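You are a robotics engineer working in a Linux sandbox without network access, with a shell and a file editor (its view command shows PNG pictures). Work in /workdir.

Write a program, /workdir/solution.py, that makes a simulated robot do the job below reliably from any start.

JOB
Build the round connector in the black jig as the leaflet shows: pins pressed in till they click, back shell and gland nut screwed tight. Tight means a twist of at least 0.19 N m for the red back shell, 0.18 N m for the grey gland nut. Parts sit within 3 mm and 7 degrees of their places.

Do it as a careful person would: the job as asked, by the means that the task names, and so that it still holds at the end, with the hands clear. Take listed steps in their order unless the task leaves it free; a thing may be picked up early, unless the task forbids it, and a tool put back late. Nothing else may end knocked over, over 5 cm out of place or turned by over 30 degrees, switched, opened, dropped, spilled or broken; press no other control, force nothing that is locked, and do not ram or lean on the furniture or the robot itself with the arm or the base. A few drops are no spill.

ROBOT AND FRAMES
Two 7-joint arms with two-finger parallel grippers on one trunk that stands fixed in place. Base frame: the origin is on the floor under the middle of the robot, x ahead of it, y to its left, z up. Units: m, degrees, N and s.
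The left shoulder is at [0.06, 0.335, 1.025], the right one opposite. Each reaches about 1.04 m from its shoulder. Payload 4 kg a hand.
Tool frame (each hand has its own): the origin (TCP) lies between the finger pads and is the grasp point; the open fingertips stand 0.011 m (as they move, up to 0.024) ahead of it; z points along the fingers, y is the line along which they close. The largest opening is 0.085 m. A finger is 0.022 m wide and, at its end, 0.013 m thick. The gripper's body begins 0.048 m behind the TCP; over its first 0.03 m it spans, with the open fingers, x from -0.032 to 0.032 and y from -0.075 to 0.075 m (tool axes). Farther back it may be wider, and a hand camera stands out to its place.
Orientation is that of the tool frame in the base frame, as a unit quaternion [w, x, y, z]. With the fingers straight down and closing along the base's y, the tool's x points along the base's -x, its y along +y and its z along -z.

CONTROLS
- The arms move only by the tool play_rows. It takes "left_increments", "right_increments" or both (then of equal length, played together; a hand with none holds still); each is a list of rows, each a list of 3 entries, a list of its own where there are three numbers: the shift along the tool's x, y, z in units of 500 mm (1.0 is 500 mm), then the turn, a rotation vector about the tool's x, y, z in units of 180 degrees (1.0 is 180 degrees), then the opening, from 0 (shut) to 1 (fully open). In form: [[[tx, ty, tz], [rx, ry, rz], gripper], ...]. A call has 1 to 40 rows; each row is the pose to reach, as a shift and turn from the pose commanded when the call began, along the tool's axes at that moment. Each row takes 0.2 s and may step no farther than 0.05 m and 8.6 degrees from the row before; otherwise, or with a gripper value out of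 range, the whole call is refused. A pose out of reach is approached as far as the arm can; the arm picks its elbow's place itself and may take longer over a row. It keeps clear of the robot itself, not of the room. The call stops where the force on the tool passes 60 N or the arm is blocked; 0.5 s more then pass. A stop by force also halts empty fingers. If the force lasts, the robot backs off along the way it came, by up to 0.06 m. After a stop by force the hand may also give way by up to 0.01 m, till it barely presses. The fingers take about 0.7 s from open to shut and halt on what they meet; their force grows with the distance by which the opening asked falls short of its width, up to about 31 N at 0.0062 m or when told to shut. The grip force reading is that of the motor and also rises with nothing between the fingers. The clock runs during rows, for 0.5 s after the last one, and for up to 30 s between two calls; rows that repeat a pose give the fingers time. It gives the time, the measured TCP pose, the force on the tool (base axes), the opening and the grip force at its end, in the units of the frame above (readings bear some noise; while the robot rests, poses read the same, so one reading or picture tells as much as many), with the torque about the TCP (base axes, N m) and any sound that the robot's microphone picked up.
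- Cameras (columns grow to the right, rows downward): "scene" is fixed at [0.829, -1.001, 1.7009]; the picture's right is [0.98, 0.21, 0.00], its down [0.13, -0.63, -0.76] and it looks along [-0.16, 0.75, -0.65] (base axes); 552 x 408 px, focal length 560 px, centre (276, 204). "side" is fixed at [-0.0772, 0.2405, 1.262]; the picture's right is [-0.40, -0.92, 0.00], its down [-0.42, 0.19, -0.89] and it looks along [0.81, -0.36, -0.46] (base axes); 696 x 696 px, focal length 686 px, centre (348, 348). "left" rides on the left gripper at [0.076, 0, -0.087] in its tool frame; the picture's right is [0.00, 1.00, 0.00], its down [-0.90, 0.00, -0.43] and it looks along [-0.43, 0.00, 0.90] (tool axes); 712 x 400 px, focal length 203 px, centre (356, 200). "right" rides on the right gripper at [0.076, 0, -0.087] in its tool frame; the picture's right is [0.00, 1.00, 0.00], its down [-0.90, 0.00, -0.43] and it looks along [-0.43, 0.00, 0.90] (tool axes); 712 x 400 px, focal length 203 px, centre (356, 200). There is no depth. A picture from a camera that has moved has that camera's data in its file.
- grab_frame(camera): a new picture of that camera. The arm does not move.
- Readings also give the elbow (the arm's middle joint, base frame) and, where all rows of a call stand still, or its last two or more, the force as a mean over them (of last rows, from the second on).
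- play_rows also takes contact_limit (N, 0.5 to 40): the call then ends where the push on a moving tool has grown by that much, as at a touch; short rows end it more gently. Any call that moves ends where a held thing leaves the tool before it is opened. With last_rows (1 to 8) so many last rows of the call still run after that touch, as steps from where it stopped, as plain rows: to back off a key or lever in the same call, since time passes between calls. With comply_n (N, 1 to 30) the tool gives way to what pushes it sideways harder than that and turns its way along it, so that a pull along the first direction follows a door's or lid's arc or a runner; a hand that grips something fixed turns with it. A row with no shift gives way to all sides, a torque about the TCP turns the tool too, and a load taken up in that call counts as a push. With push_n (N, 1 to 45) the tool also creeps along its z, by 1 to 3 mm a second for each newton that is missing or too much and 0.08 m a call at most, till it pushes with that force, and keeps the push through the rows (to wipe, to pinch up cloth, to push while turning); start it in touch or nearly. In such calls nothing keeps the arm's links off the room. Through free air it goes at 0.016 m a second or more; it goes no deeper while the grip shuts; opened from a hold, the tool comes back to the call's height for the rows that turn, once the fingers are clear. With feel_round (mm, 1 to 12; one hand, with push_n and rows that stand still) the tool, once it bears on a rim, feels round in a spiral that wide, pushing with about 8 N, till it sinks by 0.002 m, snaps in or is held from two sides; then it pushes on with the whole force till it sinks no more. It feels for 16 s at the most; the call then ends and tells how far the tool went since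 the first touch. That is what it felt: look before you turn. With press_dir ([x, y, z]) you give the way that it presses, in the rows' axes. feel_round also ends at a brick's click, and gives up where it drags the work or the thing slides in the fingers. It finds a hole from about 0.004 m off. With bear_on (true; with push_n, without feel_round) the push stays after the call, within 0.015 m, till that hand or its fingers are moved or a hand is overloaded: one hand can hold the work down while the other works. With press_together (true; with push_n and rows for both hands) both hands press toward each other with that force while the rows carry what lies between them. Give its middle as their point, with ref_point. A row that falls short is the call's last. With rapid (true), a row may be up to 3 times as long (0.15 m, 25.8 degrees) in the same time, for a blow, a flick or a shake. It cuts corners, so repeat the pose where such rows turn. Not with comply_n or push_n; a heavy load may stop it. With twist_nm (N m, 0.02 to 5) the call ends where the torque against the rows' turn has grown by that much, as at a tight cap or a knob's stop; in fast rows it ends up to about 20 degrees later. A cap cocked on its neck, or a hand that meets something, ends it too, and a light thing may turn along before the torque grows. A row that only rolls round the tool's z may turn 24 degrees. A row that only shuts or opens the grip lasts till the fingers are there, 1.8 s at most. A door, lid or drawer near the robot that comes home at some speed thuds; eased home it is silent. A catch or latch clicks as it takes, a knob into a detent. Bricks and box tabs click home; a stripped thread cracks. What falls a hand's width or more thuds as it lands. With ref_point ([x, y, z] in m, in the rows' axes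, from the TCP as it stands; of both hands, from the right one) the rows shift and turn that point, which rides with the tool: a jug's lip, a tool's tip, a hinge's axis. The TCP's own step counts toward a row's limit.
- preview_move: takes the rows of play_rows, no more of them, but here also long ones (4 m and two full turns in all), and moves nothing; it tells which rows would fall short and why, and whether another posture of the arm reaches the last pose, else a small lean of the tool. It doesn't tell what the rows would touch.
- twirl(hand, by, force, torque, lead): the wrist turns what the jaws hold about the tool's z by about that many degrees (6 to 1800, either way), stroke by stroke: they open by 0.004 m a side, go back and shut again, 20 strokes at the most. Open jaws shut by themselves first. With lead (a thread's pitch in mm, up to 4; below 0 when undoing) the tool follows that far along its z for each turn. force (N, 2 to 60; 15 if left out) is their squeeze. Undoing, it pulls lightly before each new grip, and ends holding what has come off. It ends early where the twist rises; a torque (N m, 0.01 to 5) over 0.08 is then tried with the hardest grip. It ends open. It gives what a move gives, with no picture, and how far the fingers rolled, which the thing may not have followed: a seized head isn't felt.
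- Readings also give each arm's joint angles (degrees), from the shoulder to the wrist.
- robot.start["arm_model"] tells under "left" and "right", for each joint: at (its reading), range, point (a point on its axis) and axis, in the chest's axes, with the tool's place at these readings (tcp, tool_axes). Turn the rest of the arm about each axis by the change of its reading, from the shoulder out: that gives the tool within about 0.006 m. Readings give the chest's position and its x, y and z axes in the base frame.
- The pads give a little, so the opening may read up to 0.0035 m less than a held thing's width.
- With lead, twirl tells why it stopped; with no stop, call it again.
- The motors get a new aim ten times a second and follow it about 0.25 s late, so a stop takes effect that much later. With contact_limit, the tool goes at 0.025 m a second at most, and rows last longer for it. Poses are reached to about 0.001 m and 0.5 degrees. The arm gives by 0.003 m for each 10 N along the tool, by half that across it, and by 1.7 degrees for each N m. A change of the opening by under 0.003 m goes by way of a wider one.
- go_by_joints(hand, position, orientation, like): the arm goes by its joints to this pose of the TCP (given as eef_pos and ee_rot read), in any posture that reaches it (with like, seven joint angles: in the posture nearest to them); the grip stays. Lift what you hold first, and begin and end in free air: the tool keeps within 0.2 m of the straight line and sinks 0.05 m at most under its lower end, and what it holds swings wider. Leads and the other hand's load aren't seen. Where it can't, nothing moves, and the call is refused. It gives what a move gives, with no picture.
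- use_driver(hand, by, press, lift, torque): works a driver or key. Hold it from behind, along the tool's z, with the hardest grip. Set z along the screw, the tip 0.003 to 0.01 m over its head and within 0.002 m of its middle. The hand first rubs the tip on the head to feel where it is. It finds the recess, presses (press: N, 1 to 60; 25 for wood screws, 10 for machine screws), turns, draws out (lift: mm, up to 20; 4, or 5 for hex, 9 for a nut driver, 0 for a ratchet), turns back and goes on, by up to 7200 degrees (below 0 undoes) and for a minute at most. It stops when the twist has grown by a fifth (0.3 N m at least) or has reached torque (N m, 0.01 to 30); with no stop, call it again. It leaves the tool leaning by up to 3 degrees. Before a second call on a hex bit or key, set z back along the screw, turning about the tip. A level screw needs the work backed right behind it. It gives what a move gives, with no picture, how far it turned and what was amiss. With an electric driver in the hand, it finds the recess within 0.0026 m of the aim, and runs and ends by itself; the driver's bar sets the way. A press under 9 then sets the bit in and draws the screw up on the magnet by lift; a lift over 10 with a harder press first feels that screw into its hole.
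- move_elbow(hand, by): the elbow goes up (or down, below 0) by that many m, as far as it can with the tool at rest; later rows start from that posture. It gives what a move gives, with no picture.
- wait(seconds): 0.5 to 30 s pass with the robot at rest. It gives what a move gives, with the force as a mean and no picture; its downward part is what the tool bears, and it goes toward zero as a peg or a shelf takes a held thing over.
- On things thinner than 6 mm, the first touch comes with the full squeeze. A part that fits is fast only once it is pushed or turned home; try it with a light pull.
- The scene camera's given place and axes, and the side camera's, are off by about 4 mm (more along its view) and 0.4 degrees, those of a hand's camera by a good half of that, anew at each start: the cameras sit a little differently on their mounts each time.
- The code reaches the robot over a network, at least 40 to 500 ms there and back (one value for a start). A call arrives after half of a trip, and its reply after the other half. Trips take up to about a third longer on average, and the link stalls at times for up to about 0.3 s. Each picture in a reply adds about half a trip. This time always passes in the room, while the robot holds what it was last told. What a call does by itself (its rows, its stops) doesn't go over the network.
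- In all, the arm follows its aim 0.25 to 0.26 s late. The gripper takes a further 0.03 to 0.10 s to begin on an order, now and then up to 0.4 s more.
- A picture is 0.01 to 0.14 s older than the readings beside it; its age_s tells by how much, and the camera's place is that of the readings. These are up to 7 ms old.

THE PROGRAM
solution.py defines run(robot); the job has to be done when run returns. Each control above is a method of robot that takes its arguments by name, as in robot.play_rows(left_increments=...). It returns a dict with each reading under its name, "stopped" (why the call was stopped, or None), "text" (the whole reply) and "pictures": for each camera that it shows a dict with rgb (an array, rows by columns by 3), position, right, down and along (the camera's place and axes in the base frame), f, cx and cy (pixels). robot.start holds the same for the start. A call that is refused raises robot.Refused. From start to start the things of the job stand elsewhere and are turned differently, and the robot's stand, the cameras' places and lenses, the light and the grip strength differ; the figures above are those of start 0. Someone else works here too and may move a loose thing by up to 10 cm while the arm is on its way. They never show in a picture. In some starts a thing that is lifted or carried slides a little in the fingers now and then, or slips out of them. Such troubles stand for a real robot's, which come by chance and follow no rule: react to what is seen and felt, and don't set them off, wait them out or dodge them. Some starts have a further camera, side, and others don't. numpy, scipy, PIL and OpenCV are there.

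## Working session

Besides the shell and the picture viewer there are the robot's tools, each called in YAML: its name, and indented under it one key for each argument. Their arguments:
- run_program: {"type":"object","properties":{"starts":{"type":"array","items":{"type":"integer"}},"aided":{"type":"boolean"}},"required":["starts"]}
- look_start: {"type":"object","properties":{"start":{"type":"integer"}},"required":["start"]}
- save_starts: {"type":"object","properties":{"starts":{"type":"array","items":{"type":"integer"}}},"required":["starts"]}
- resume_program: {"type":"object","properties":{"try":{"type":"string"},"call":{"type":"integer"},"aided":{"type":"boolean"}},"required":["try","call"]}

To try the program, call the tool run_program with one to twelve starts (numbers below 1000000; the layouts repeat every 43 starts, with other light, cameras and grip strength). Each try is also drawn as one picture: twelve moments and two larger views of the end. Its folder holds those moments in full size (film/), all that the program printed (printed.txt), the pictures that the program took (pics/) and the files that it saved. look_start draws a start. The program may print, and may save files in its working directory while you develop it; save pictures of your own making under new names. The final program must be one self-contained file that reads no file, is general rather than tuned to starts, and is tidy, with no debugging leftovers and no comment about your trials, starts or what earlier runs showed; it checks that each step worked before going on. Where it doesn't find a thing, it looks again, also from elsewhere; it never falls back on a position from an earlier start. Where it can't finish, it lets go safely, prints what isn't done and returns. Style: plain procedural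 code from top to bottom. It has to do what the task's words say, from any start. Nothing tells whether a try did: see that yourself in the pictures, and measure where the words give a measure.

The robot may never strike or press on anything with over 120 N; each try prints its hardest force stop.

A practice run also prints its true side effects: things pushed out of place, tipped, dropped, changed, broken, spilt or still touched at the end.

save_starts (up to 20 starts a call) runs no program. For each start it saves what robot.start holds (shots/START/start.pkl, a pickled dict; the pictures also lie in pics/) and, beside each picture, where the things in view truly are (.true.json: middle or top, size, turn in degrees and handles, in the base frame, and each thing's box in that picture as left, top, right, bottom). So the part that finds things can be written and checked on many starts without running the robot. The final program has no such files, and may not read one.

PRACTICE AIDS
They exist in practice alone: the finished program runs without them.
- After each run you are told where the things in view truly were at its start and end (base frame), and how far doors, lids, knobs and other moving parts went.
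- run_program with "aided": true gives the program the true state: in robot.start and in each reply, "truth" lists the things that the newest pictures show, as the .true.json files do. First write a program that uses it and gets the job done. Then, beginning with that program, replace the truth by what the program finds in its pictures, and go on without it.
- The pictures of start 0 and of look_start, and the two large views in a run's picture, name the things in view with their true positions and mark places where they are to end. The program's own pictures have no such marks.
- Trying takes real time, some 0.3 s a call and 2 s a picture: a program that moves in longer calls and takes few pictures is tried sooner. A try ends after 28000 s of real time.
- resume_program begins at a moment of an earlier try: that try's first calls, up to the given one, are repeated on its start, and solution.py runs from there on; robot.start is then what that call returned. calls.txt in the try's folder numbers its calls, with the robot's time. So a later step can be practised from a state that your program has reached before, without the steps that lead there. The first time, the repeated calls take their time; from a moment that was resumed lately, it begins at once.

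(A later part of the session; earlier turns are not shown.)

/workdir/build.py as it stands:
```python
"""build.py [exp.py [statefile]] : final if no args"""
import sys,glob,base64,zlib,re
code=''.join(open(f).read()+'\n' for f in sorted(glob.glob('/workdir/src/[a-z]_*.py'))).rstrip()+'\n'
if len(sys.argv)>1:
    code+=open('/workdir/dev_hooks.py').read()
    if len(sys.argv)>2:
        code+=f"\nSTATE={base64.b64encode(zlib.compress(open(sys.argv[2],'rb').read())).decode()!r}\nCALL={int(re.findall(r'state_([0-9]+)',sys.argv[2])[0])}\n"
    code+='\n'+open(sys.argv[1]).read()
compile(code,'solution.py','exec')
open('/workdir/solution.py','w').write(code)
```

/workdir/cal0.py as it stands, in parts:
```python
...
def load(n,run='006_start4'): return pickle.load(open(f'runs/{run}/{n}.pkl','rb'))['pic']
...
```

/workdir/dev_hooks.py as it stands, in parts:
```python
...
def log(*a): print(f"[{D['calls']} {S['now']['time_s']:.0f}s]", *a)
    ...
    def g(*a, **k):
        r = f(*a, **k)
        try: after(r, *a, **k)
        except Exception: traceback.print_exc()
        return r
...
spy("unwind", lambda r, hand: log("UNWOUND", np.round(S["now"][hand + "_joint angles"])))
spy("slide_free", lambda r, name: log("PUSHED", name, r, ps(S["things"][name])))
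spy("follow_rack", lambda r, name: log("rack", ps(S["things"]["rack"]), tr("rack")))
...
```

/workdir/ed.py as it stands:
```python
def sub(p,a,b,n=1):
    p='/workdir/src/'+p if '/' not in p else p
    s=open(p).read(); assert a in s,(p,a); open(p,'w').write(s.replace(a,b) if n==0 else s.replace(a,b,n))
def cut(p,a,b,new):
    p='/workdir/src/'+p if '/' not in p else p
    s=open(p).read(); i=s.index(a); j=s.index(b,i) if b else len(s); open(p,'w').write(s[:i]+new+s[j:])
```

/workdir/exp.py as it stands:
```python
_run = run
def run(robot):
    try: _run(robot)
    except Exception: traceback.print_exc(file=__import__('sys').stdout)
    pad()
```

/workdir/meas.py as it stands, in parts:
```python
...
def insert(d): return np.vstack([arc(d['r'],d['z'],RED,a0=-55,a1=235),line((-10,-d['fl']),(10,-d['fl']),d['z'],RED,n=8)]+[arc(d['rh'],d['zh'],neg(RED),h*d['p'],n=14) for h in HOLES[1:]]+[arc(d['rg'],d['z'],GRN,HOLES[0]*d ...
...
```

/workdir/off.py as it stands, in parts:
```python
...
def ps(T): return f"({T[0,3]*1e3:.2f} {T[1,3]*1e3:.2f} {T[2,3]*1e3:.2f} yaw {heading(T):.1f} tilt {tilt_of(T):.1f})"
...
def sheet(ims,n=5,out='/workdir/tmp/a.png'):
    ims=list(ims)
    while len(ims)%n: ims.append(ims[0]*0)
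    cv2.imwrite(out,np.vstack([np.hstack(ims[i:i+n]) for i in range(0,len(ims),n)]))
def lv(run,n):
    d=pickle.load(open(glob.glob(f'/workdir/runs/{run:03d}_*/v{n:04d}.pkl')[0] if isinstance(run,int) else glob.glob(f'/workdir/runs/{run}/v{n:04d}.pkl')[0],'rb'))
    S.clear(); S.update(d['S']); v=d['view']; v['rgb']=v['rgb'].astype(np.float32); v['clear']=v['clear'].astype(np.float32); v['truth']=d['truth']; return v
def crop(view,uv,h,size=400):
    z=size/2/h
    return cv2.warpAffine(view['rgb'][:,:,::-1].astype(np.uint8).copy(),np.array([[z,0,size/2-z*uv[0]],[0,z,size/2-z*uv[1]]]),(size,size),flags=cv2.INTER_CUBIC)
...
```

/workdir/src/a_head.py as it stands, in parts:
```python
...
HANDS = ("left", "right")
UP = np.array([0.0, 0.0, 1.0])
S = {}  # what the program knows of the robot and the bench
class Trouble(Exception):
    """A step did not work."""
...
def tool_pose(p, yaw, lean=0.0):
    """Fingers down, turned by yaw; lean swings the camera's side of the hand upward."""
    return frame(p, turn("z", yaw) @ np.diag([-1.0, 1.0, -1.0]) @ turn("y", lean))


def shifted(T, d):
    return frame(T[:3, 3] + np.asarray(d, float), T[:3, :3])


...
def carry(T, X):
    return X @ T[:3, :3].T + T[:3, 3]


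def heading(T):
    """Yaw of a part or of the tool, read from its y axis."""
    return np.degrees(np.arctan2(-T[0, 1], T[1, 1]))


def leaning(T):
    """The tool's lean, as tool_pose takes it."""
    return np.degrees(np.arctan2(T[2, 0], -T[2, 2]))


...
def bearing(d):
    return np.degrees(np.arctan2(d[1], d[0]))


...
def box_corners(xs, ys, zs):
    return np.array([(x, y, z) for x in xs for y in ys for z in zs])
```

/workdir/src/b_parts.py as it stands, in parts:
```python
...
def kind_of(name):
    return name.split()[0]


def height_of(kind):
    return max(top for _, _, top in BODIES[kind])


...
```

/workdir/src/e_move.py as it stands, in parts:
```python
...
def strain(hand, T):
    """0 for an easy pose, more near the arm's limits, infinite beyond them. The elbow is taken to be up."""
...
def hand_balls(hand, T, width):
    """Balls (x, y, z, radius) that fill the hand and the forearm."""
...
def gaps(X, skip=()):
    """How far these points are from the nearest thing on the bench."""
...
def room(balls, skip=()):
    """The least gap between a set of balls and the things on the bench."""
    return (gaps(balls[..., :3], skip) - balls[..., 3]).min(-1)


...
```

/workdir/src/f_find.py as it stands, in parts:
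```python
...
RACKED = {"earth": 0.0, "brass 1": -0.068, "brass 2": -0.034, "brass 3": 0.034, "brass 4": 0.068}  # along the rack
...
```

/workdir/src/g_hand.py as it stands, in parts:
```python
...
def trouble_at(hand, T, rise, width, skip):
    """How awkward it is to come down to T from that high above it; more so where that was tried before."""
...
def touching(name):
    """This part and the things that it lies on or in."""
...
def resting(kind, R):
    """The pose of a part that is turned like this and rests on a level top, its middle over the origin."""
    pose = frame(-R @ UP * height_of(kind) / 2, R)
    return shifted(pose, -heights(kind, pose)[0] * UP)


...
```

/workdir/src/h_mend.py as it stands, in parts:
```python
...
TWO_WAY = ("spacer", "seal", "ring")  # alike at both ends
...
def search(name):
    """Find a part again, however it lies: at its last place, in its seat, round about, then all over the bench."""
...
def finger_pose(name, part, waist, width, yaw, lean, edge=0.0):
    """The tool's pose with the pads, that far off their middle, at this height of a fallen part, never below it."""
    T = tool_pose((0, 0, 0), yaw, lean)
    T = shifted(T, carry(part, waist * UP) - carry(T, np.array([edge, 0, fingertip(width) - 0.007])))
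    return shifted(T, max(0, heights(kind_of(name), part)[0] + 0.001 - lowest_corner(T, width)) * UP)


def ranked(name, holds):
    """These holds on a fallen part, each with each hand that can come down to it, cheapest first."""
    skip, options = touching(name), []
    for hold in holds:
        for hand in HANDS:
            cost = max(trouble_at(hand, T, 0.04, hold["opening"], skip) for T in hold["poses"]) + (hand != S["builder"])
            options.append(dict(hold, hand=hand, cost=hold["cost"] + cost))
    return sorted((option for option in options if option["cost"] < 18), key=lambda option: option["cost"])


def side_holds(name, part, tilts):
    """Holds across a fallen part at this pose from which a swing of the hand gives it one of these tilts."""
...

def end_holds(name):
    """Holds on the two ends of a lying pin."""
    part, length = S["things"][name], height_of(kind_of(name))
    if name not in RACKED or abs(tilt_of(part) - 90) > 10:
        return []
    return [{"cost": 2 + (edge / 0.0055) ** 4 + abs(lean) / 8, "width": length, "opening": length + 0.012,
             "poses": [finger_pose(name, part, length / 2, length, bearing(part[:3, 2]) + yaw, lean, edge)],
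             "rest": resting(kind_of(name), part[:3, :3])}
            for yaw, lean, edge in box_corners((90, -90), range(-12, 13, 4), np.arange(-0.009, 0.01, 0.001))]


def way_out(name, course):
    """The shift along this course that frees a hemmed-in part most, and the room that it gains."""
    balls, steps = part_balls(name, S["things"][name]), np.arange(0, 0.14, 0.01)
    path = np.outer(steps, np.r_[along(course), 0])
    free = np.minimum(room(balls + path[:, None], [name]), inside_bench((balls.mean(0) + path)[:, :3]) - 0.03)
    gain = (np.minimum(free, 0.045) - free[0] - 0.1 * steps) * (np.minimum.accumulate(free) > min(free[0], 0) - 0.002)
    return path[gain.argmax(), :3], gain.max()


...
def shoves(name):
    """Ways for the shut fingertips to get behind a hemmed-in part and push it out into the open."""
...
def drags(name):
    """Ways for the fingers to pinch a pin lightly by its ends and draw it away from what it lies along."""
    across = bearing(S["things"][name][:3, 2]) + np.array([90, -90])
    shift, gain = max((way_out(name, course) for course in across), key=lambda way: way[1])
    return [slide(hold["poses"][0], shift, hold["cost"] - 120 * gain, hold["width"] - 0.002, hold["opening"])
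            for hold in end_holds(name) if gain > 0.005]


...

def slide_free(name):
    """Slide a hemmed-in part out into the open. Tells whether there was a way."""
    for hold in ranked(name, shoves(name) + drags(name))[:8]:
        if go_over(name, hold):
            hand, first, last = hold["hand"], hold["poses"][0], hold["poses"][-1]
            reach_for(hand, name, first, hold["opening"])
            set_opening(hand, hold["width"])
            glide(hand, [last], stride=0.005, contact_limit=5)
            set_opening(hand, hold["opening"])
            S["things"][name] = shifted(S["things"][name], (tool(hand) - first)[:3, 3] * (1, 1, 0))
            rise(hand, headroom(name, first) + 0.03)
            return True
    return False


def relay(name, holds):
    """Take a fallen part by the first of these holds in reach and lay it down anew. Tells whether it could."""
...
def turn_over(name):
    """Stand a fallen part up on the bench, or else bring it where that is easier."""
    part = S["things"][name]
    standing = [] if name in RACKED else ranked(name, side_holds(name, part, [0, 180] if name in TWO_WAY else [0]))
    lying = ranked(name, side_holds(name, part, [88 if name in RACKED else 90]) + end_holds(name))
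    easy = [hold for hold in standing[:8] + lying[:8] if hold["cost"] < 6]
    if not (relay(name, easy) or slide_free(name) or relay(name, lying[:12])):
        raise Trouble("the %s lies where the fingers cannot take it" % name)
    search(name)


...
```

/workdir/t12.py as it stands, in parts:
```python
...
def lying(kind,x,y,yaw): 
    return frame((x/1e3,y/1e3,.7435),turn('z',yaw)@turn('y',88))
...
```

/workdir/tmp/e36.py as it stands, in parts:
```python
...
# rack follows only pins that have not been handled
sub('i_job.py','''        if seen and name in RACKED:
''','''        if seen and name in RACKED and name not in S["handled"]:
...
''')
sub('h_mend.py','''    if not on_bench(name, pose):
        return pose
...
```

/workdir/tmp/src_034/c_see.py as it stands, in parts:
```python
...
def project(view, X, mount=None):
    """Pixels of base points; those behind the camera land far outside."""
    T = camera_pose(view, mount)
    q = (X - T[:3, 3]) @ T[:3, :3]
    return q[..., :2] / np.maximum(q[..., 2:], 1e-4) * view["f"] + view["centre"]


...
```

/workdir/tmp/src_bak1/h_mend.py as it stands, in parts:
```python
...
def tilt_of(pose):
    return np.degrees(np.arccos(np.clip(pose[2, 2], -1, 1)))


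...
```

```bash
cd /workdir; grep -v "choose\|checkpoint\|\]        ERR\|rack (" runs/037_start2158/printed.txt | awk '/FORCED DROP brass 1/{p=1} p' | sed -e "s/MISHAP.*778\], 'yaw': -89.0, 'tilt': 0, 'foot_top_z': \[0.747, 0.81\]},/MISHAP/" | cut -c1-200 | head -60; ls runs/037_start2158 | grep -v "^v0" | tr '\n' ' '; cat t14.py
```

```text
[205 522s] FORCED DROP brass 1 7 10 (423.9 -323.3 825.0 y90.0 t0.1)
Trying again: forced drop
[207 525s] MISHAP {'centre': [0.41, -0.293, 0.751], 'yaw': 93.0, 'tilt': 97, 'foot_top_z': [0.741, 0.762]}]}
[216 540s] touch brass 1 proud -5.5
[225 560s] fallen brass 1 (390.6 -354.6 739.6 y85.6 t73.9) q 0.23 colour 0.60 ERR [-17.2 -31.4  -2.7] tilt 97 dyaw 0.0
[225 560s] examined [ 414.47 -336.31  784.26] 0.0
[241 609s] fallen brass 1 (379.3 -298.1 756.8 y9.8 t98.2) q 0.68 colour 0.89 ERR [0.  0.2 1.4] tilt 97 dyaw 0.0
[241 609s] examined [ 417.3  -293.38  748.33] 0.68
[241 609s] FOUND brass 1 (379.7 -298.8 753.3 y11.1 t98.2) ERR [ 0.3  0.2 -2.2] tilt 97 dyaw 0.0
[241 609s] options brass 1 []
[241 609s] options brass 1 []
[241 609s] options brass 1 []
[241 609s] PUSHED brass 1 False (379.7 -298.8 753.3 y11.1 t98.2)
Trying again: the brass 1 lies where the fingers cannot take it
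[241 609s] MISHAP {'centre': [0.41, -0.293, 0.751], 'yaw': 93.0, 'tilt': 97, 'foot_top_z': [0.741, 0.762]}]}
[250 658s] fallen brass 1 (379.1 -297.2 757.3 y8.9 t99.0) q 0.67 colour 0.84 ERR [-0.1  0.6  1.4] tilt 97 dyaw 0.0
[250 658s] examined [ 410.29 -292.79  748.8 ] 0.67
[250 658s] FOUND brass 1 (379.9 -299.0 754.2 y11.1 t99.0) ERR [ 0.4 -0.  -1.7] tilt 97 dyaw 0.0
[250 658s] options brass 1 []
[250 658s] options brass 1 []
[250 658s] options brass 1 []
[250 658s] PUSHED brass 1 False (379.9 -299.0 754.2 y11.1 t99.0)
Trying again: the brass 1 lies where the fingers cannot take it
[250 658s] MISHAP {'centre': [0.41, -0.293, 0.751], 'yaw': 93.0, 'tilt': 97, 'foot_top_z': [0.741, 0.762]}]}
[259 707s] fallen brass 1 (379.4 -297.1 757.7 y9.0 t99.2) q 0.68 colour 0.84 ERR [0.1 0.8 1.6] tilt 97 dyaw 0.0
[259 707s] examined [ 410.41 -293.05  749.26] 0.68
[259 707s] FOUND brass 1 (379.8 -298.5 754.4 y11.0 t99.2) ERR [ 0.4  0.4 -1.7] tilt 97 dyaw -0.0
[259 707s] options brass 1 []
[259 707s] options brass 1 []
[259 707s] options brass 1 []
[259 707s] PUSHED brass 1 False (379.8 -298.5 754.4 y11.0 t99.2)
Trying again: the brass 1 lies where the fingers cannot take it
[259 707s] MISHAP {'centre': [0.41, -0.293, 0.751], 'yaw': 93.0, 'tilt': 97, 'foot_top_z': [0.741, 0.762]}]}
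[268 755s] fallen brass 1 (379.1 -297.7 757.3 y9.4 t98.5) q 0.66 colour 0.87 ERR [-0.2  0.3  1.6] tilt 97 dyaw -0.0
[268 755s] examined [ 410.37 -292.64  749.34] 0.66
[268 755s] FOUND brass 1 (379.8 -298.9 753.7 y11.0 t98.5) ERR [ 0.4  0.  -2. ] tilt 97 dyaw 0.0
[268 755s] options brass 1 []
[268 755s] options brass 1 []
[268 755s] options brass 1 []
[268 755s] PUSHED brass 1 False (379.8 -298.9 753.7 y11.0 t98.5)
Trying again: the brass 1 lies where the fingers cannot take it
[268 755s] MISHAP {'centre': [0.41, -0.293, 0.751], 'yaw': 93.0, 'tilt': 97, 'foot_top_z': [0.741, 0.762]}]}
[277 804s] fallen brass 1 (379.3 -297.4 757.4 y9.3 t99.0) q 0.66 colour 0.88 ERR [-0.   0.5  1.5] tilt 97 dyaw -0.0
[277 804s] examined [ 410.35 -292.99  748.99] 0.66
[277 804s] FOUND brass 1 (380.0 -298.9 754.2 y11.4 t99.0) ERR [ 0.5  0.  -1.8] tilt 97 dyaw -0.0
[277 804s] options brass 1 []
[277 804s] options brass 1 []
[277 804s] options brass 1 []
[277 804s] PUSHED brass 1 False (380.0 -298.9 754.2 y11.4 t99.0)
Trying again: the brass 1 lies where the fingers cannot take it
[277 804s] MISHAP {'centre': [0.41, -0.293, 0.751], 'yaw': 93.0, 'tilt': 97, 'foot_top_z': [0.741, 0.762]}]}
[286 853s] fallen brass 1 (379.2 -297.3 757.5 y9.0 t98.8) q 0.65 colour 0.83 ERR [-0.1  0.5  1.7] tilt 97 dyaw 0.0
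[286 853s] examined [ 410.52 -292.95  749.24] 0.65
[286 853s] FOUND brass 1 (379.9 -298.7 753.9 y10.8 t98.8) ERR [ 0.5  0.1 -1.9] tilt 97 dyaw 0.0
[286 853s] options brass 1 []
[286 853s] options brass 1 []
[286 853s] options brass 1 []
[286 853s] PUSHED brass 1 False (379.9 -298.7 753.9 y10.8 t98.8)
Trying again: the brass 1 lies where the fingers cannot take it
[286 853s] MISHAP {'centre': [0.41, -0.293, 0.751], 'yaw': 93.0, 'tilt': 97, 'foot_top_z': [0.741, 0.762]}]}
calls.txt film film.png pics printed.txt solution.py state_0015_shell.pkl state_0052_mishap.pkl state_0096_insert.pkl state_0125_earth.pkl state_0137_mishap.pkl state_0194_brass1.pkl state_0207_mishap.pkl state_0241_mishap.pkl state_0250_mishap.pkl state_0259_mishap.pkl state_0268_mishap.pkl state_0277_mishap.pkl state_0286_mishap.pkl state_0295_mishap.pkl state_0304_mishap.pkl state_0313_mishap.pkl state_0314_mishap.pkl from off import *
import re,multiprocessing as mp
def case(a):
    r,n,name=a; kind=kind_of(name)
    fs=sorted(int(f[-8:-4]) for f in glob.glob(f'runs/{r}/v*.pkl')); fs=[f for f in fs if f<=n][-4:]
    views=[lv(r,f) for f in fs]
    ts=[t for v in views for t in v['truth'].get(kind,[]) if t.get('tilt',0)>45]
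    if not ts: return ''
    t=ts[-1]; c=np.array(t['centre']); point=a_point[a]
    if np.linalg.norm(point-c)>.12: return ''
    t0=time.time()
    pose,q=measure_fallen(name,views,(sightings(name,views,point,.04)+[point])[0])
    col=colour_share(name,pose,views); ok=q>=.33 and col>=.45 and can_rest(name,pose)
    p2=settled(name,pose,views); mid=height_of(kind)/2*UP
    return f"{r} {n} {name} far {np.linalg.norm(point-c)*1e3:.0f} q {q:.2f} col {col:.2f} ok {ok} tilt {tilt_of(pose):.0f} err {(carry(pose,mid)-c)*1e3} -> {tilt_of(p2):.0f} {(carry(p2,mid)-c)*1e3} true {t['tilt']} {time.time()-t0:.0f}s"
a_point={}
for d in sorted(glob.glob('runs/033_*')):
    L=open(d+'/printed.txt').read().split('\n')
    for l,l2 in zip(L,L[1:]):
        m=re.match(r'\[(\d+) \d+s\] fallen (earth|brass \d) ',l)
        if m: a_point[(d[5:],int(m[1]),m[2])]=np.array(re.search(r'examined \[(.*)\]',l2)[1].split(),float)/1e3
if __name__=='__main__':
    with mp.Pool() as p:
        for s in p.imap(case,[a for a in a_point if a[0][-2:]=='38' or a[1] in (214,98,130,154,97,165)]): s and print(s,flush=True)
```

```bash
cd /workdir && cat > t17.py <<'E'
from off import *
r='037_start2158'
fs=sorted(int(f[-8:-4]) for f in glob.glob(f'runs/{r}/v*.pkl')); fs=[f for f in fs if f<=250][-4:]
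views=[lv(r,f) for f in fs]
c=np.array([.41,-.293,.751])
sheet([crop(v,project(v,c),70,450) for v in views],4)
E
python t17.py
```

```text
(no output)
```

View /workdir/tmp/a.png

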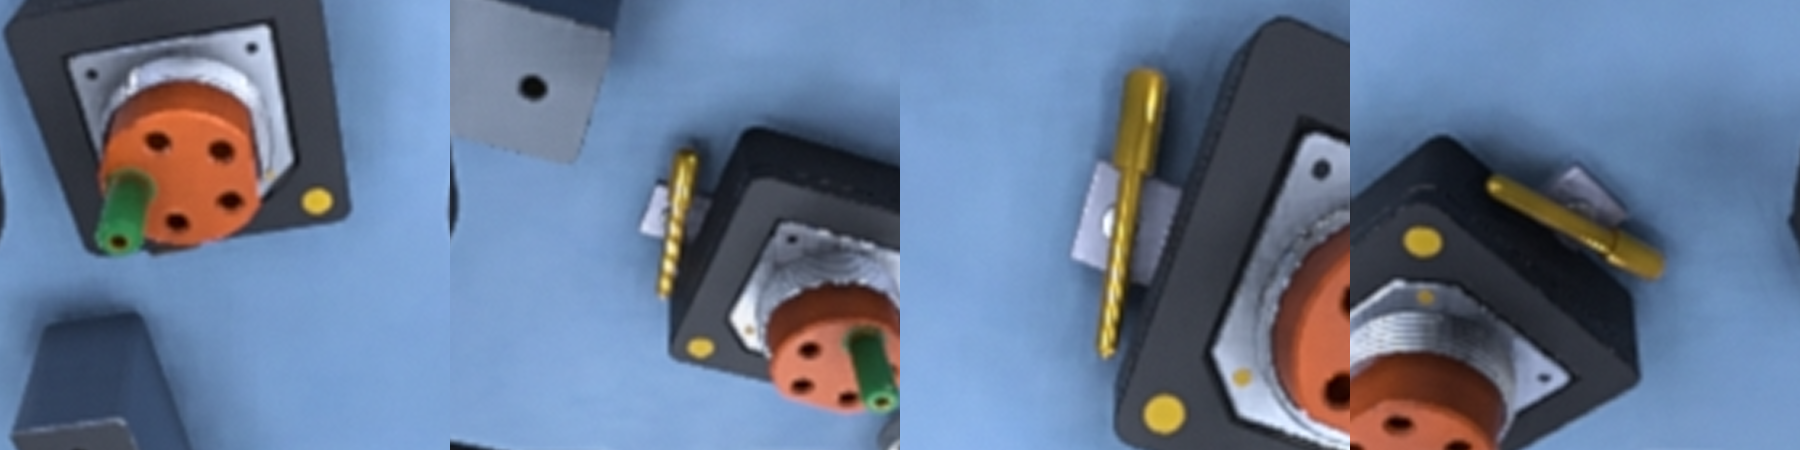

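```bash
cd /workdir && cat > t18.py <<'E'
from off import *
S.update(pickle.load(open('runs/037_start2158/state_0250_mishap.pkl','rb')))
name='brass 1'; part=S['things'][name]
for k,p in S['things'].items(): print(k,ps(p))
print(touching(name), S['builder'])
for what,holds in (('end',end_holds(name)),('drag',drags(name)),('shove',shoves(name))):
    rows=[]
    for hd in holds:
        for hand in HANDS:
            T=hd['poses'][0]
            st=max(strain(hand,T),strain(hand,shifted(T,.04*UP)))
            b=hand_balls(hand,T,hd['opening']); g=gaps(b[:,:3],touching(name))-b[:,3]
            who=min((k for k in S['things'] if k!=name),key=lambda k:room(b,set(S['things'])-{k}))
            rows.append((hd['cost']+max(trouble_at(hand,P,.04,hd['opening'],touching(name)) for P in hd['poses']),hand,round(hd['cost'],1),round(heading(T)),round(leaning(T)),round(st,1),round(g.min()*1e3,1),int(g.argmin()),who))
    print(what,len(holds))
    for r in sorted(rows)[:6]: print('  ',r)
E
python t18.py | sed 's/np.float64//g'
```

```text
leaflet (692.50 -267.50 739.76 yaw -96.0 tilt 0.0)
jig (410.02 -349.83 739.76 yaw -90.0 tilt 0.0)
rack (474.64 -163.60 739.76 yaw 91.5 tilt 0.0)
earth (424.46 -350.12 749.76 yaw -90.1 tilt 0.0)
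brass 1 (379.88 -298.99 754.21 yaw 11.1 tilt 99.0)
brass 2 (475.55 -197.59 746.76 yaw 91.5 tilt 0.0)
brass 3 (473.73 -129.61 746.76 yaw 91.5 tilt 0.0)
brass 4 (472.82 -95.63 746.76 yaw 91.5 tilt 0.0)
back (482.50 -602.50 739.76 yaw -0.0 tilt 0.0)
insert (409.96 -350.09 769.76 yaw -90.1 tilt 0.0)
spacer (312.50 -442.50 739.76 yaw -0.0 tilt 0.0)
ring (492.50 -440.00 739.76 yaw -0.0 tilt 0.0)
shell (409.81 -350.04 743.76 yaw -89.9 tilt 0.0)
nut (307.50 -535.00 739.76 yaw -0.0 tilt 0.0)
seal (430.00 -527.50 739.76 yaw -0.0 tilt 0.0)
['brass 1'] right
end 266
   ((20.160805768954212), 'right', (6.5), 101, 0, 0.0, (-1.8), 11, 'jig')
   ((20.160805768954237), 'right', (6.5), -79, 0, 0.0, (-1.8), 17, 'jig')
   ((20.183376316964015), 'left', (7.0), 101, 4, 0.0, (-1.6), 11, 'jig')
   ((20.19457966479376), 'right', (7.0), -79, -4, 0.0, (-1.6), 17, 'jig')
   ((20.243385760232457), 'left', (7.5), 101, 8, 0.0, (-1.4), 11, 'jig')
   ((20.24605270045265), 'right', (7.5), -79, -8, 0.0, (-1.4), 17, 'jig')
drag 266
   ((31.00444767953077), 'left', (-1.0), 101, 0, 0.7, (-9.7), 11, 'jig')
   ((31.005540501059354), 'left', (-1.0), 101, 0, 0.7, (-8.7), 11, 'jig')
   ((31.021932823988116), 'left', (-1.0), 101, 0, 0.6, (-7.7), 11, 'jig')
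   ((31.038888033435885), 'right', (-1.0), -79, 0, 0.0, (-9.7), 17, 'jig')
   ((31.039793078242504), 'right', (-1.0), -79, 0, 0.0, (-8.7), 17, 'jig')
   ((31.040157835501695), 'right', (-1.0), -79, 0, 0.0, (-10.7), 17, 'jig')
shove 210
   ((20.94384133378102), 'left', (5.9), 90, 12, 0.0, (13.4), 20, 'jig')
   ((20.94384133378102), 'right', (5.9), -90, -12, 0.0, (13.4), 8, 'jig')
   ((22.020245738966523), 'left', (3.6), 90, 12, 0.0, (1.4), 20, 'jig')
   ((22.020245738966523), 'right', (3.6), -90, -12, 0.0, (1.4), 8, 'jig')
   ((22.194559328507374), 'left', (4.2), 90, 12, 0.0, (7.4), 20, 'jig')
   ((22.194559328507374), 'right', (4.2), -90, -12, 0.0, (7.4), 8, 'jig')
```

```bash
cd /workdir && cat > tmp/e37.py <<'E'
import sys; sys.path.insert(0,'/workdir')
from ed import sub, cut
cut('h_mend.py','def end_holds','def way_out','''def end_holds(name):
    """Holds on the two ends of a lying pin. Beside a wall the pads take it off their middle, or a little askew."""
    part, length, holds = S["things"][name], height_of(kind_of(name)), []
    if name not in RACKED or abs(tilt_of(part) - 90) > 20:
        return []
    rest = resting(kind_of(name), part[:3, :3])
    for skew, lean, edge in box_corners(range(-10, 11, 5), range(-12, 13, 4), np.arange(-0.009, 0.01, 0.001)):
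        off = abs(edge) + length / 2 * np.radians(abs(skew))
        for yaw in (90, -90) if off < 0.0092 else ():
            T = finger_pose(name, part, length / 2, length, bearing(part[:3, 2]) + yaw + skew, lean, edge)
            holds.append({"cost": 2 + (off / 0.0055) ** 4 + abs(lean) / 8 + abs(skew) / 10, "poses": [T], "rest": rest,
                          "width": length, "opening": length + 0.012})
    return holds


''')
sub('h_mend.py','''if option["cost"] < 18), key''','''if option["cost"] < 30), key''')
sub('h_mend.py','''def slide_free(name):
    """Slide a hemmed-in part out into the open. Tells whether there was a way."""
    for hold in ranked(name, shoves(name) + drags(name))[:8]:
''','''def slide_free(name, holds):
    """Slide a hemmed-in part out into the open by the first of these holds in reach. Tells whether it could."""
    for hold in holds:
''')
cut('h_mend.py','''    easy = [hold for hold in standing''','''        raise Trouble("the %s lies where''','''    if relay(name, [hold for hold in standing[:8] + lying[:8] if hold["cost"] < 6]):
        return search(name)
    slides = ranked(name, shoves(name) + drags(name))
    if not any(slide_free(name, [hold for hold in slides[:8] if low <= hold["cost"] < high])
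               or relay(name, [hold for hold in lying[:12] if low <= hold["cost"] < high])
               for low, high in ((-np.inf, 18), (18, np.inf))):
''')
E
python tmp/e37.py && sed -i 's/spy("slide_free", lambda r, name:/spy("slide_free", lambda r, name, hs: hs and/' dev_hooks.py && sed -n '/^def turn_over/,/^def make_safe/p' src/h_mend.py && time python t18.py | sed 's/np.float64//g' | tail -22; awk 'length>120 {print FILENAME":"FNR": "length}' src/*.py
```

```text
def turn_over(name):
    """Stand a fallen part up on the bench, or else bring it where that is easier."""
    part = S["things"][name]
    standing = [] if name in RACKED else ranked(name, side_holds(name, part, [0, 180] if name in TWO_WAY else [0]))
    lying = ranked(name, side_holds(name, part, [88 if name in RACKED else 90]) + end_holds(name))
    if relay(name, [hold for hold in standing[:8] + lying[:8] if hold["cost"] < 6]):
        return search(name)
    slides = ranked(name, shoves(name) + drags(name))
    if not any(slide_free(name, [hold for hold in slides[:8] if low <= hold["cost"] < high])
               or relay(name, [hold for hold in lying[:12] if low <= hold["cost"] < high])
               for low, high in ((-np.inf, 18), (18, np.inf))):
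        raise Trouble("the %s lies where the fingers cannot take it" % name)
    search(name)


def make_safe():
['brass 1'] right
end 826
   ((16.479855758565293), 'left', (8.0), 91, 12, 0.0, (0.7), 11, 'jig')
   ((16.47985575856532), 'right', (8.0), -89, -12, 0.0, (0.7), 17, 'jig')
   ((16.511253115373478), 'left', (7.5), 91, 8, 0.0, (0.5), 11, 'jig')
   ((16.5112531153735), 'right', (7.5), -89, -8, 0.0, (0.5), 17, 'jig')
   ((16.533265901712205), 'right', (7.0), -89, -4, 0.0, (0.2), 17, 'jig')
   ((16.559249400764784), 'right', (6.5), -89, 0, 0.0, (-0.0), 17, 'jig')
drag 826
   ((30.849609226421656), 'right', (1.5), -89, 4, 0.0, (-3.0), 18, 'jig')
   ((30.866193280057118), 'right', (1.5), 91, -4, 0.0, (-3.0), 12, 'jig')
   ((31.00444767953077), 'left', (-1.0), 101, 0, 0.7, (-9.7), 11, 'jig')
   ((31.005540501059354), 'left', (-1.0), 101, 0, 0.7, (-8.7), 11, 'jig')
   ((31.021932823988116), 'left', (-1.0), 101, 0, 0.6, (-7.7), 11, 'jig')
   ((31.038888033435885), 'right', (-1.0), -79, 0, 0.0, (-9.7), 17, 'jig')
shove 210
   ((20.94384133378102), 'left', (5.9), 90, 12, 0.0, (13.4), 20, 'jig')
   ((20.94384133378102), 'right', (5.9), -90, -12, 0.0, (13.4), 8, 'jig')
   ((22.020245738966523), 'left', (3.6), 90, 12, 0.0, (1.4), 20, 'jig')
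   ((22.020245738966523), 'right', (3.6), -90, -12, 0.0, (1.4), 8, 'jig')
   ((22.194559328507374), 'left', (4.2), 90, 12, 0.0, (7.4), 20, 'jig')
   ((22.194559328507374), 'right', (4.2), -90, -12, 0.0, (7.4), 8, 'jig')
real	0m56.592s
user	0m56.640s
sys	0m0.121s
```

```bash
cd /workdir && python - <<'E'
import sys; sys.path.insert(0,'/workdir')
from ed import sub, cut
sub('h_mend.py','abs(tilt_of(part) - 90) > 20:','abs(tilt_of(part) - 90) > 13:')
cut('h_mend.py','def turn_over','def make_safe','''def turn_over(name):
    """Stand a fallen part up on the bench, or else bring it where that is easier. Tight holds are tried last."""
    part = S["things"][name]
    standing = [] if name in RACKED else ranked(name, side_holds(name, part, [0, 180] if name in TWO_WAY else [0]))
    lying = ranked(name, side_holds(name, part, [88 if name in RACKED else 90]) + end_holds(name))
    if relay(name, [hold for hold in standing[:8] + lying[:8] if hold["cost"] < 6]):
        return
    slides = ranked(name, shoves(name) + drags(name))
    for tight in (False, True):
        for move, holds in ((slide_free, slides[:8]), (relay, lying[:12])):
            if move(name, [hold for hold in holds if (hold["cost"] > 18) == tight]):
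                return
    raise Trouble("the %s lies where the fingers cannot take it" % name)


''')
sub('i_job.py','''            turn_over(name)
            continue
        if not grasp:
''','''            turn_over(name)
            grasp = None
        if not grasp:
''')
E
cat exp6.py; cat chaos_wedge2.py
```

```text
def run(robot):
    global ORDER; resume(robot)
    try:
        name = ORDER[len(S["built"])]
        make_safe(); search(name); build_with_care(name)
    except Exception: traceback.print_exc(file=__import__('sys').stdout)
    pad()
import random
_travel = travel
DROP = {}
def travel(hand, goal, **k):
    h = S["held"]
    if h and DROP.pop(h["name"], 0):
        name = h["name"]; options = []
        for _ in range(150):
            base = RNG.choice(["rack", "rack", "jig"]) if name in RACKED else "jig"
            B = S["things"][base]; side = RNG.choice([1, -1]); way = RNG.choice([1, -1])
            half, span = (0.022, 0.03) if base == "rack" else (0.046, 0.02)
            if name in RACKED: P = B @ frame((RNG.uniform(-span, span) - 0.03 * way, side * (half + 0.0075), 0.003), turn("y", 14 * way))
            else: P = B @ frame((RNG.uniform(-span, span), side * (half + 0.002), 0.034))
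            T = P @ frame(R=turn("z", RNG.uniform(0, 360))) @ np.linalg.inv(h["pose"])
            if name in RACKED:
                yaw = heading(B) + RNG.choice([0, 180]); T = tool_pose((0, 0, 0), yaw, RNG.choice([14, -14]))
                Q = T @ h["pose"]; way = np.sign(Q[:3, 2] @ B[:3, 0])
                T = shifted(T, carry(B, np.array([RNG.uniform(-span, span) - 0.03 * way, side * (half + 0.0075), 0.004])) - Q[:3, 3])
            options.append((trouble_at(hand, T, 0.06, h["width"] + 0.010, (name, base)) + RNG.random() + 2 * (base == "jig" and name in RACKED and RNG.random() < .97) + 500 * max(0, 0.001 - room(hand_balls(hand, T, h["width"] + 0.006), (name,))), T))
        c, T = min(options, key=lambda o: o[0])
        if c < 5:
            _travel(hand, shifted(T, 0.06 * UP)); lower(hand, T, 3)
            P = tool(hand) @ h["pose"]; D["drop"] = P
            log("FORCED DROP", name, ps(P), "h %.0f jig %.0f" % ((P[2, 3] - S["bench"]) * 1e3, apart(P, S["things"]["jig"]) * 1e3))
            set_opening(hand, h["width"] + 0.010); stay(hand, 4); rise(hand, 0.06); set_opening(hand, 0)
            raise Trouble("forced drop")
    _travel(hand, goal, **k)
def ran(r, name):
    if "drop" in D: log("FOUND ran %.0f" % (apart(D.pop("drop"), S["things"][name]) * 1e3), "edge %.0f" % (inside_bench(S["things"][name][:3, 3]) * 1e3))
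spy("search", ran)
_run = run
def run(robot):
    global RNG, ORDER
    RNG = random.Random(str(robot.start["left_eef_pos"]))
    for name in list(RACKED)[:3]: DROP[name] = 1
    ORDER = ORDER[:5]
    try: _run(robot)
    except Exception: traceback.print_exc(file=__import__('sys').stdout)
    pad()
```

```bash
cd /workdir && sed -i 's/make_safe(); search(name); build_with_care(name)/make_safe(); search(name); _bwc(name)/' exp6.py && python build.py exp6.py runs/037_start2158/state_0207_mishap.pkl && sed -n '205,209p' runs/037_start2158/calls.txt | cut -c1-150
```

```text
205 522.4 s play_rows
206 524.0 s play_rows
207 525.3 s play_rows
208 526.8 s play_rows
209 528.0 s play_rows
```

resume_program:
  try: "037_start2158"
  call: 207
  aided: true

```text
start 2158: the program ran to its end; ended at 1372 s after 291 calls; force stops 0; side effects: none; picture: runs/038_start2158/film.png
truly, at the start (base frame, m): flanged shell middle [0.295, -0.272, 0.759], turned 18.0 degrees; orange insert middle [0.332, -0.117, 0.753], turned -167.0 degrees; white pin spacer middle [0.274, -0.384, 0.746], turned -161.0 degrees; black rubber seal middle [0.43, -0.527, 0.751], turned 146.0 degrees; yellow clamp ring middle [0.493, -0.44, 0.746], turned 61.0 degrees; green earth pin middle [0.476, -0.163, 0.777], turned -89.0 degrees; brass pin middle [0.475, -0.095, 0.778], turned -89.0 degrees; brass pin middle [0.475, -0.129, 0.778], turned -89.0 degrees; brass pin middle [0.476, -0.197, 0.778], turned -89.0 degrees; brass pin middle [0.477, -0.231, 0.778], turned -89.0 degrees; red back shell middle [0.482, -0.599, 0.778], turned -37.0 degrees; grey gland nut middle [0.308, -0.535, 0.753], turned 160.0 degrees; pin rack middle [0.476, -0.163, 0.765], turned -89.0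 degrees; leaflet middle [0.694, -0.268, 0.873], turned -97.0 degrees
truly, at the end (base frame, m): flanged shell middle [0.41, -0.347, 0.777], turned -89.0 degrees; orange insert middle [0.332, -0.117, 0.753], turned -167.0 degrees; white pin spacer middle [0.317, -0.45, 0.746], turned -166.0 degrees; black rubber seal middle [0.43, -0.527, 0.751], turned 146.0 degrees; yellow clamp ring middle [0.493, -0.44, 0.746], turned 61.0 degrees; green earth pin middle [0.404, -0.337, 0.772], turned -100.0 degrees; brass pin middle [0.476, -0.097, 0.778], turned -89.0 degrees; brass pin middle [0.476, -0.131, 0.778], turned -89.0 degrees; brass pin middle [0.477, -0.199, 0.778], turned -89.0 degrees; brass pin middle [0.415, -0.337, 0.768], turned -80.0 degrees; red back shell middle [0.482, -0.599, 0.778], turned -37.0 degrees; grey gland nut middle [0.308, -0.535, 0.753], turned 160.0 degrees; pin rack middle [0.477, -0.165, 0.765], turned -89.0 degrees; leaflet middle [0.694, -0.268, 0.873], turned -97.0 degrees
is nowhere to be seen" % name)
<run_path>.Lost: the brass 1 is nowhere to be seen
==========================================================================================================================================================================================================================================================================================================================================================================================================================================================================================================================================================================================================================================================================================================================================================================================================================================================================================================================================================================================================================================================================================================================================================================================================================================================================================================================================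====================================================================================================================================================================================================================================================================================================================================================================================================================================================================================================================================================================================================================================================================================================================================================================================================================================================================================================================================================================================================================================================================================================================================================== built 3 t 1371.6
```

```bash
cd /workdir && python - <<'E'
s=open('chaos_wedge2.py').read()
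i=s.index('            base = RNG.choice'); j=s.index('        c, T = min')
s=s[:i]+'''            B = S["things"]["jig"]; side = RNG.choice([1, -1])
            T = tool_pose((0, 0, 0), heading(B) + RNG.choice([90, -90]) + RNG.uniform(-12, 12), RNG.choice([14, -14]))
            Q = T @ h["pose"]; way = np.sign(Q[:3, 2] @ B[:3, 1])
            T = shifted(T, carry(B, np.array([side * RNG.uniform(0.055, 0.062), -way * RNG.uniform(0.016, 0.03), 0.004])) - Q[:3, 3])
            options.append((trouble_at(hand, T, 0.06, h["width"] + 0.010, (name, "jig")) + 3 * RNG.random() + 500 * max(0, 0.001 - room(hand_balls(hand, T, h["width"] + 0.006), (name,))), T))
'''+s[j:]
s=s.replace('if c < 5:','log("options", c)\n        if c < 9:')
open('chaos_tab.py','w').write(s)
E
python build.py chaos_tab.py
```

```text
(no output)
```

run_program:
  starts: [2158,2156,2171]
  aided: true

```text
start 2158: the program ran to its end; ended at 927 s after 365 calls; force stops 0; side effects: none; picture: runs/039_start2158/film.png
truly, at the start (base frame, m): flanged shell middle [0.295, -0.272, 0.759], turned 18.0 degrees; orange insert middle [0.332, -0.117, 0.753], turned -167.0 degrees; white pin spacer middle [0.274, -0.384, 0.746], turned -161.0 degrees; black rubber seal middle [0.43, -0.527, 0.751], turned 146.0 degrees; yellow clamp ring middle [0.493, -0.44, 0.746], turned 61.0 degrees; green earth pin middle [0.476, -0.163, 0.777], turned -89.0 degrees; brass pin middle [0.475, -0.095, 0.778], turned -89.0 degrees; brass pin middle [0.475, -0.129, 0.778], turned -89.0 degrees; brass pin middle [0.476, -0.197, 0.778], turned -89.0 degrees; brass pin middle [0.477, -0.231, 0.778], turned -89.0 degrees; red back shell middle [0.482, -0.599, 0.778], turned -37.0 degrees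; grey gland nut middle [0.308, -0.535, 0.753], turned 160.0 degrees; pin rack middle [0.476, -0.163, 0.765], turned -89.0 degrees; leaflet middle [0.694, -0.268, 0.873], turned -97.0 degrees
truly, at the end (base frame, m): flanged shell middle [0.41, -0.35, 0.763], turned -90.0 degrees; orange insert middle [0.412, -0.35, 0.783], turned -92.0 degrees; white pin spacer middle [0.274, -0.384, 0.746], turned -161.0 degrees; black rubber seal middle [0.43, -0.527, 0.751], turned 146.0 degrees; yellow clamp ring middle [0.493, -0.44, 0.746], turned 61.0 degrees; green earth pin middle [0.425, -0.35, 0.783], turned -170.0 degrees; brass pin middle [0.475, -0.095, 0.778], turned -89.0 degrees; brass pin middle [0.475, -0.129, 0.778], turned -89.0 degrees; brass pin middle [0.399, -0.341, 0.785], turned 153.0 degrees; brass pin middle [0.415, -0.336, 0.785], turned -80.0 degrees; red back shell middle [0.482, -0.599, 0.778], turned -37.0 degrees; grey gland nut middle [0.306, -0.536, 0.753], turned 160.0 degrees
{'push': "{'push_n': 8} z839.6"} [-2.0, 0.0, 9.4] w 0.0001
The connector is built.
=============================================================================================================================================================================================================================================================================================================================================================================================================================================================================================================================================================================================================================================================================================================================================================================================================================================================================================================================================================================================================================================================================================================================================================================================================================================================================================================================================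=================================================================================================================================================================================================================================================================================================================================================================================================================================================================================================================================================================================================================================================================================================================================================================================================================================================================================================================================================================================================================================================================================================================================================== built 5 t 927.4

start 2156: the program ran to its end; ended at 737 s after 259 calls; force stops 0; side effects: none; picture: runs/039_start2156/film.png
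truly, at the start (base frame, m): flanged shell middle [0.459, 0.006, 0.759], turned 139.0 degrees; orange insert middle [0.571, -0.097, 0.753], turned -55.0 degrees; white pin spacer middle [0.63, 0.004, 0.746], turned -151.0 degrees; black rubber seal middle [0.792, -0.012, 0.751], turned 135.0 degrees; yellow clamp ring middle [0.669, 0.164, 0.746], turned -94.0 degrees; green earth pin middle [0.362, 0.192, 0.777], turned -42.0 degrees; brass pin middle [0.312, 0.237, 0.778], turned -42.0 degrees; brass pin middle [0.337, 0.214, 0.778], turned -42.0 degrees; brass pin middle [0.387, 0.169, 0.778], turned -42.0 degrees; brass pin middle [0.413, 0.146, 0.778], turned -42.0 degrees; red back shell middle [0.785, -0.12, 0.778], turned 100.0 degrees; grey gland nut middle [0.653, -0.142, 0.753], turned -85.0 degrees; pin rack middle [0.362, 0.192, 0.765], turned -42.0 degrees; leaflet middle [0.802, 0.256, 0.873], turned -42.0 degrees
truly, at the end (base frame, m): flanged shell middle [0.573, 0.078, 0.763], turned -45.0 degrees; orange insert middle [0.574, 0.079, 0.783], turned -44.0 degrees; white pin spacer middle [0.636, -0.003, 0.746], turned -150.0 degrees; black rubber seal middle [0.792, -0.012, 0.751], turned 135.0 degrees; yellow clamp ring middle [0.669, 0.164, 0.746], turned -94.0 degrees; green earth pin middle [0.623, 0.021, 0.745], turned 124.0 degrees; brass pin middle [0.312, 0.237, 0.778], turned -42.0 degrees; brass pin middle [0.337, 0.214, 0.778], turned -42.0 degrees; brass pin middle [0.387, 0.169, 0.778], turned -42.0 degrees; brass pin middle [0.413, 0.146, 0.778], turned -42.0 degrees; red back shell middle [0.785, -0.12, 0.778], turned 100.0 degrees; grey gland nut middle [0.653, -0.142, 0.753], turned -85.0 degrees; door lever middle [0.503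, 0.801, 1.021], turned to -0.0 degrees (shut 0.0, open 40.0); door middle [0.298, 1.006, 0.999], turned to 0.0 degrees (shut 0.0, open 100.0)
truly, parts that move: door lever turns from 0 (shut) to 40 (open) degrees: -0 at the start, -0 to -0 on the way, -0 at the end; door turns from 0 (shut) to 100 (open) degrees: 0 at the start, 0 to 0 on the way, 0 at the end
': 124.0, 'tilt': 88, 'foot_top_z': [0.736, 0.754]}]}
[257 726s] checkpoint mishap
============================================================================================================================================================================================================================================================================================================================================================================================================================================================================================================================================================================================================================================================================================================================================================================================================================================================================================================================================================================================================================================================================================================================================================================================================================================================================================================================================================================================================================================================================================================================================================================================================================================================================================================================================================================================================================================================================================================================================================================================================================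==================================================================================================================================================================================================================================================================================================================================================================================================================================================================== built 2 t 736.5

start 2171: the program ran to its end; ended at 1126 s after 407 calls; force stops 0; side effects: none; picture: runs/039_start2171/film.png
truly, at the start (base frame, m): flanged shell middle [0.525, 0.098, 0.759], turned -39.0 degrees; orange insert middle [0.295, -0.207, 0.753], turned 153.0 degrees; white pin spacer middle [0.459, -0.294, 0.746], turned -72.0 degrees; black rubber seal middle [0.472, -0.073, 0.751], turned 34.0 degrees; yellow clamp ring middle [0.325, -0.271, 0.746], turned -161.0 degrees; green earth pin middle [0.384, 0.047, 0.777], turned -83.0 degrees; brass pin middle [0.375, 0.115, 0.778], turned -83.0 degrees; brass pin middle [0.38, 0.081, 0.778], turned -83.0 degrees; brass pin middle [0.388, 0.014, 0.778], turned -83.0 degrees; brass pin middle [0.392, -0.02, 0.778], turned -83.0 degrees; red back shell middle [0.336, -0.379, 0.778], turned 55.0 degrees; grey gland nut middle [0.457, -0.455, 0.753], turned 177.0 degrees; leaflet middle [0.642, -0.203, 0.873], turned -99.0 degrees; pin rack middle [0.384, 0.047, 0.765], turned -83.0 degrees
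truly, at the end (base frame, m): flanged shell middle [0.41, -0.15, 0.763], turned -90.0 degrees; orange insert middle [0.412, -0.15, 0.783], turned -90.0 degrees; white pin spacer middle [0.461, -0.297, 0.746], turned -70.0 degrees; black rubber seal middle [0.472, -0.073, 0.751], turned 34.0 degrees; yellow clamp ring middle [0.325, -0.271, 0.746], turned -161.0 degrees; green earth pin middle [0.425, -0.149, 0.783], turned -179.0 degrees; brass pin middle [0.375, 0.115, 0.778], turned -83.0 degrees; brass pin middle [0.38, 0.081, 0.778], turned -83.0 degrees; brass pin middle [0.398, -0.141, 0.785], turned 107.0 degrees; brass pin middle [0.415, -0.136, 0.785], turned -138.0 degrees; red back shell middle [0.336, -0.379, 0.778], turned 55.0 degrees; grey gland nut middle [0.457, -0.455, 0.753], turned 177.0 degrees; orange top plate middle [0.474, -0.78, 0.758], turned -90.0 degrees; black stripper plate middle [0.55, -0.78, 0.756], turned -90.0 degrees
'push': "{'push_n': 8} z839.5"} [-1.0, 0.3, 8.7] w 0.0001
The connector is built.
=================================================================================================================================================================================================================================================================================================================================================================================================================================================================================================================================================================================================================================================================================================================================================================================================================================================================================================================================================================================================================================================================================================================================================================================================================================================================================================================================================================================================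=============================================================================================================================================================================================================================================================================================================================================================================================================================================================================================================================================================================================================================================================================================================================================================================================================================================================================================================================================================================================================================================================================================== built 5 t 1125.5
```

```bash
cd /workdir && for s in 2156 2158 2171; do echo == $s; grep "DROP\|FOUND \(e\|b\)\|pick_fallen\|PUSHED\|Trying\|Stopped\|set_down\|Traceback\|No view" runs/039_start$s/printed.txt | grep -v "forced drop" | sed 's/ dyaw.*//; s/ \[[ 0-9.-]*\]$//; s/ [0-9]*s\]/]/' | cut -c1-125 | head -42; done; grep "options earth" runs/039_start2156/printed.txt | cut -c1-160 | head -9
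```

```text
== 2156
[80] FORCED DROP earth (634.1 52.0 743.4 y73.2 t14.0) h 4 jig 67
Trying again: the earth is nowhere to be seen
Stopped: the earth is nowhere to be seen
== 2158
[37] set_down shell (387.5 -77.5 739.8 y40.0 t0.0) lean -4
[115] FORCED DROP earth (388.5 -289.0 742.0 y44.6 t13.5) h 2 jig 65
[130] FOUND earth (380.5 -261.9 743.5 y-10.3 t88.0) ERR [-0.1  0.2 -0.4] tilt 88
[132] pick_fallen earth True right cost 2.5 yaw 170 lean -10 open 0.0215 slide 0 []
[143] set_down earth (687.6 -556.5 743.5 y-140.0 t88.0) lean -10
[151] FOUND earth (687.4 -556.3 743.5 y-140.0 t88.0) ERR [ 0.1  0.5 -0.4] tilt 88
[153] pick_fallen earth True right cost 3.9 yaw -140 lean 50 open 0.025 slide 0 [(-180, -38)]
[194] FORCED DROP brass 1 (385.3 -289.4 746.2 y14.0 t14.1) h 6 jig 65
[209] FOUND brass 1 (382.2 -252.2 742.9 y5.7 t88.0) ERR [-0.5 -0.1  0. ] tilt 87
[211] pick_fallen brass 1 True right cost 1.8 yaw -174 lean 0 open 0.02 slide 0 []
[227] set_down brass 1 (653.2 -550.2 742.9 y-120.0 t88.0) lean 0
[235] FOUND brass 1 (655.7 -552.1 742.9 y-119.0 t88.0) ERR [0.4 0.4 0. ] tilt 87
[237] pick_fallen brass 1 True right cost 4.4 yaw -119 lean 50 open 0.024 slide 0 [(-105, -38)]
[281] FORCED DROP brass 2 (382.7 -405.7 743.9 y79.5 t14.5) h 4 jig 62
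[312] FOUND brass 2 (319.0 -475.3 742.9 y-77.6 t88.0) ERR [-0.3 -0.1  0. ] tilt 87
[314] pick_fallen brass 2 True right cost 1.2 yaw 102 lean -10 open 0.02 slide 0 []
[327] set_down brass 2 (686.6 -557.3 742.9 y-140.0 t88.0) lean -10
[335] FOUND brass 2 (687.8 -555.4 742.9 y-140.3 t88.0) ERR [0.5 0.5 0. ] tilt 87
[337] pick_fallen brass 2 True right cost 3.9 yaw -140 lean 50 open 0.024 slide 0 [(-75, -38)]
== 2171
[82] FORCED DROP earth (386.9 -209.9 742.1 y-44.3 t13.1) h 2 jig 64
[113] FOUND earth (378.7 -262.9 743.5 y-12.7 t88.0) ERR [-1.2 -0.2 -0.4] tilt 88
[115] pick_fallen earth True right cost 0.5 yaw 167 lean 0 open 0.0215 slide 0 []
[126] set_down earth (490.7 17.8 743.5 y100.0 t88.0) lean 0
[134] FOUND earth (491.8 17.5 743.5 y100.3 t88.0) ERR [-0.  -1.1 -0.4] tilt 88
[136] pick_fallen earth True right cost 4.5 yaw -80 lean -30 open 0.025 slide 0 [(-77, 58)]
[172] FORCED DROP brass 1 (436.2 -92.4 743.2 y9.7 t13.9) h 3 jig 63
[187] FOUND brass 1 (437.2 -85.1 742.9 y178.1 t88.0) ERR [-0.2 -1.1 -4. ] tilt 90
[189] pick_fallen brass 1 True right cost 3.7 yaw -92 lean 0 open 0.075 slide 0 []
[200] set_down brass 1 (489.4 18.8 742.9 y98.1 t88.0) lean 0
[208] FOUND brass 1 (491.9 19.4 742.9 y98.9 t88.0) ERR [ 0.  -0.5  0. ] tilt 87
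[210] pick_fallen brass 1 True right cost 4.3 yaw -81 lean -30 open 0.024 slide 0 [(-73, 58)]
[249] FORCED DROP brass 2 (384.3 -210.0 743.7 y-32.1 t13.9) h 4 jig 65
[264] FOUND brass 2 (380.9 -234.1 742.9 y11.9 t88.0) ERR [-0.3 -0.6  0. ] tilt 87
[266] pick_fallen brass 2 True right cost 2.5 yaw -78 lean 0 open 0.075 slide 0 []
Trying again: the fingers missed the brass 2
[300] FOUND brass 2 (468.3 -211.3 743.0 y10.3 t88.0) ERR [0.3 0.2 0.1] tilt 87
[302] pick_fallen brass 2 True right cost 0.9 yaw -170 lean 10 open 0.02 slide 0 []
Trying again: the fingers missed the brass 2
[319] FOUND brass 2 (469.7 -215.6 743.0 y5.9 t88.0) ERR [ 0.1 -0.4  0. ] tilt 87
[322] pick_fallen brass 2 True left cost 1.7 yaw 6 lean -10 open 0.02 slide 0 []
Trying again: the fingers missed the brass 2
[340] FOUND brass 2 (471.2 -224.2 742.9 y3.3 t88.0) ERR [-0.4 -0.4  0. ] tilt 87
[342] pick_fallen brass 2 True right cost 0.9 yaw -177 lean 10 open 0.02 slide 0 []
Trying again: the fingers missed the brass 2
[357] FOUND brass 2 (472.1 -220.9 742.9 y6.2 t88.0) ERR [-0.6 -0.5  0. ] tilt 87
[359] pick_fallen brass 2 True right cost 1.6 yaw -174 lean 0 open 0.02 slide 0 []
[369] set_down brass 2 (490.5 19.0 742.9 y99.9 t88.0) lean 0
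[377] FOUND brass 2 (491.1 19.1 742.9 y100.0 t88.0) ERR [-0.3 -0.9  0. ] tilt 87
[379] pick_fallen brass 2 True right cost 4.4 yaw -80 lean -30 open 0.024 slide 0 [(-63, 58)]
```

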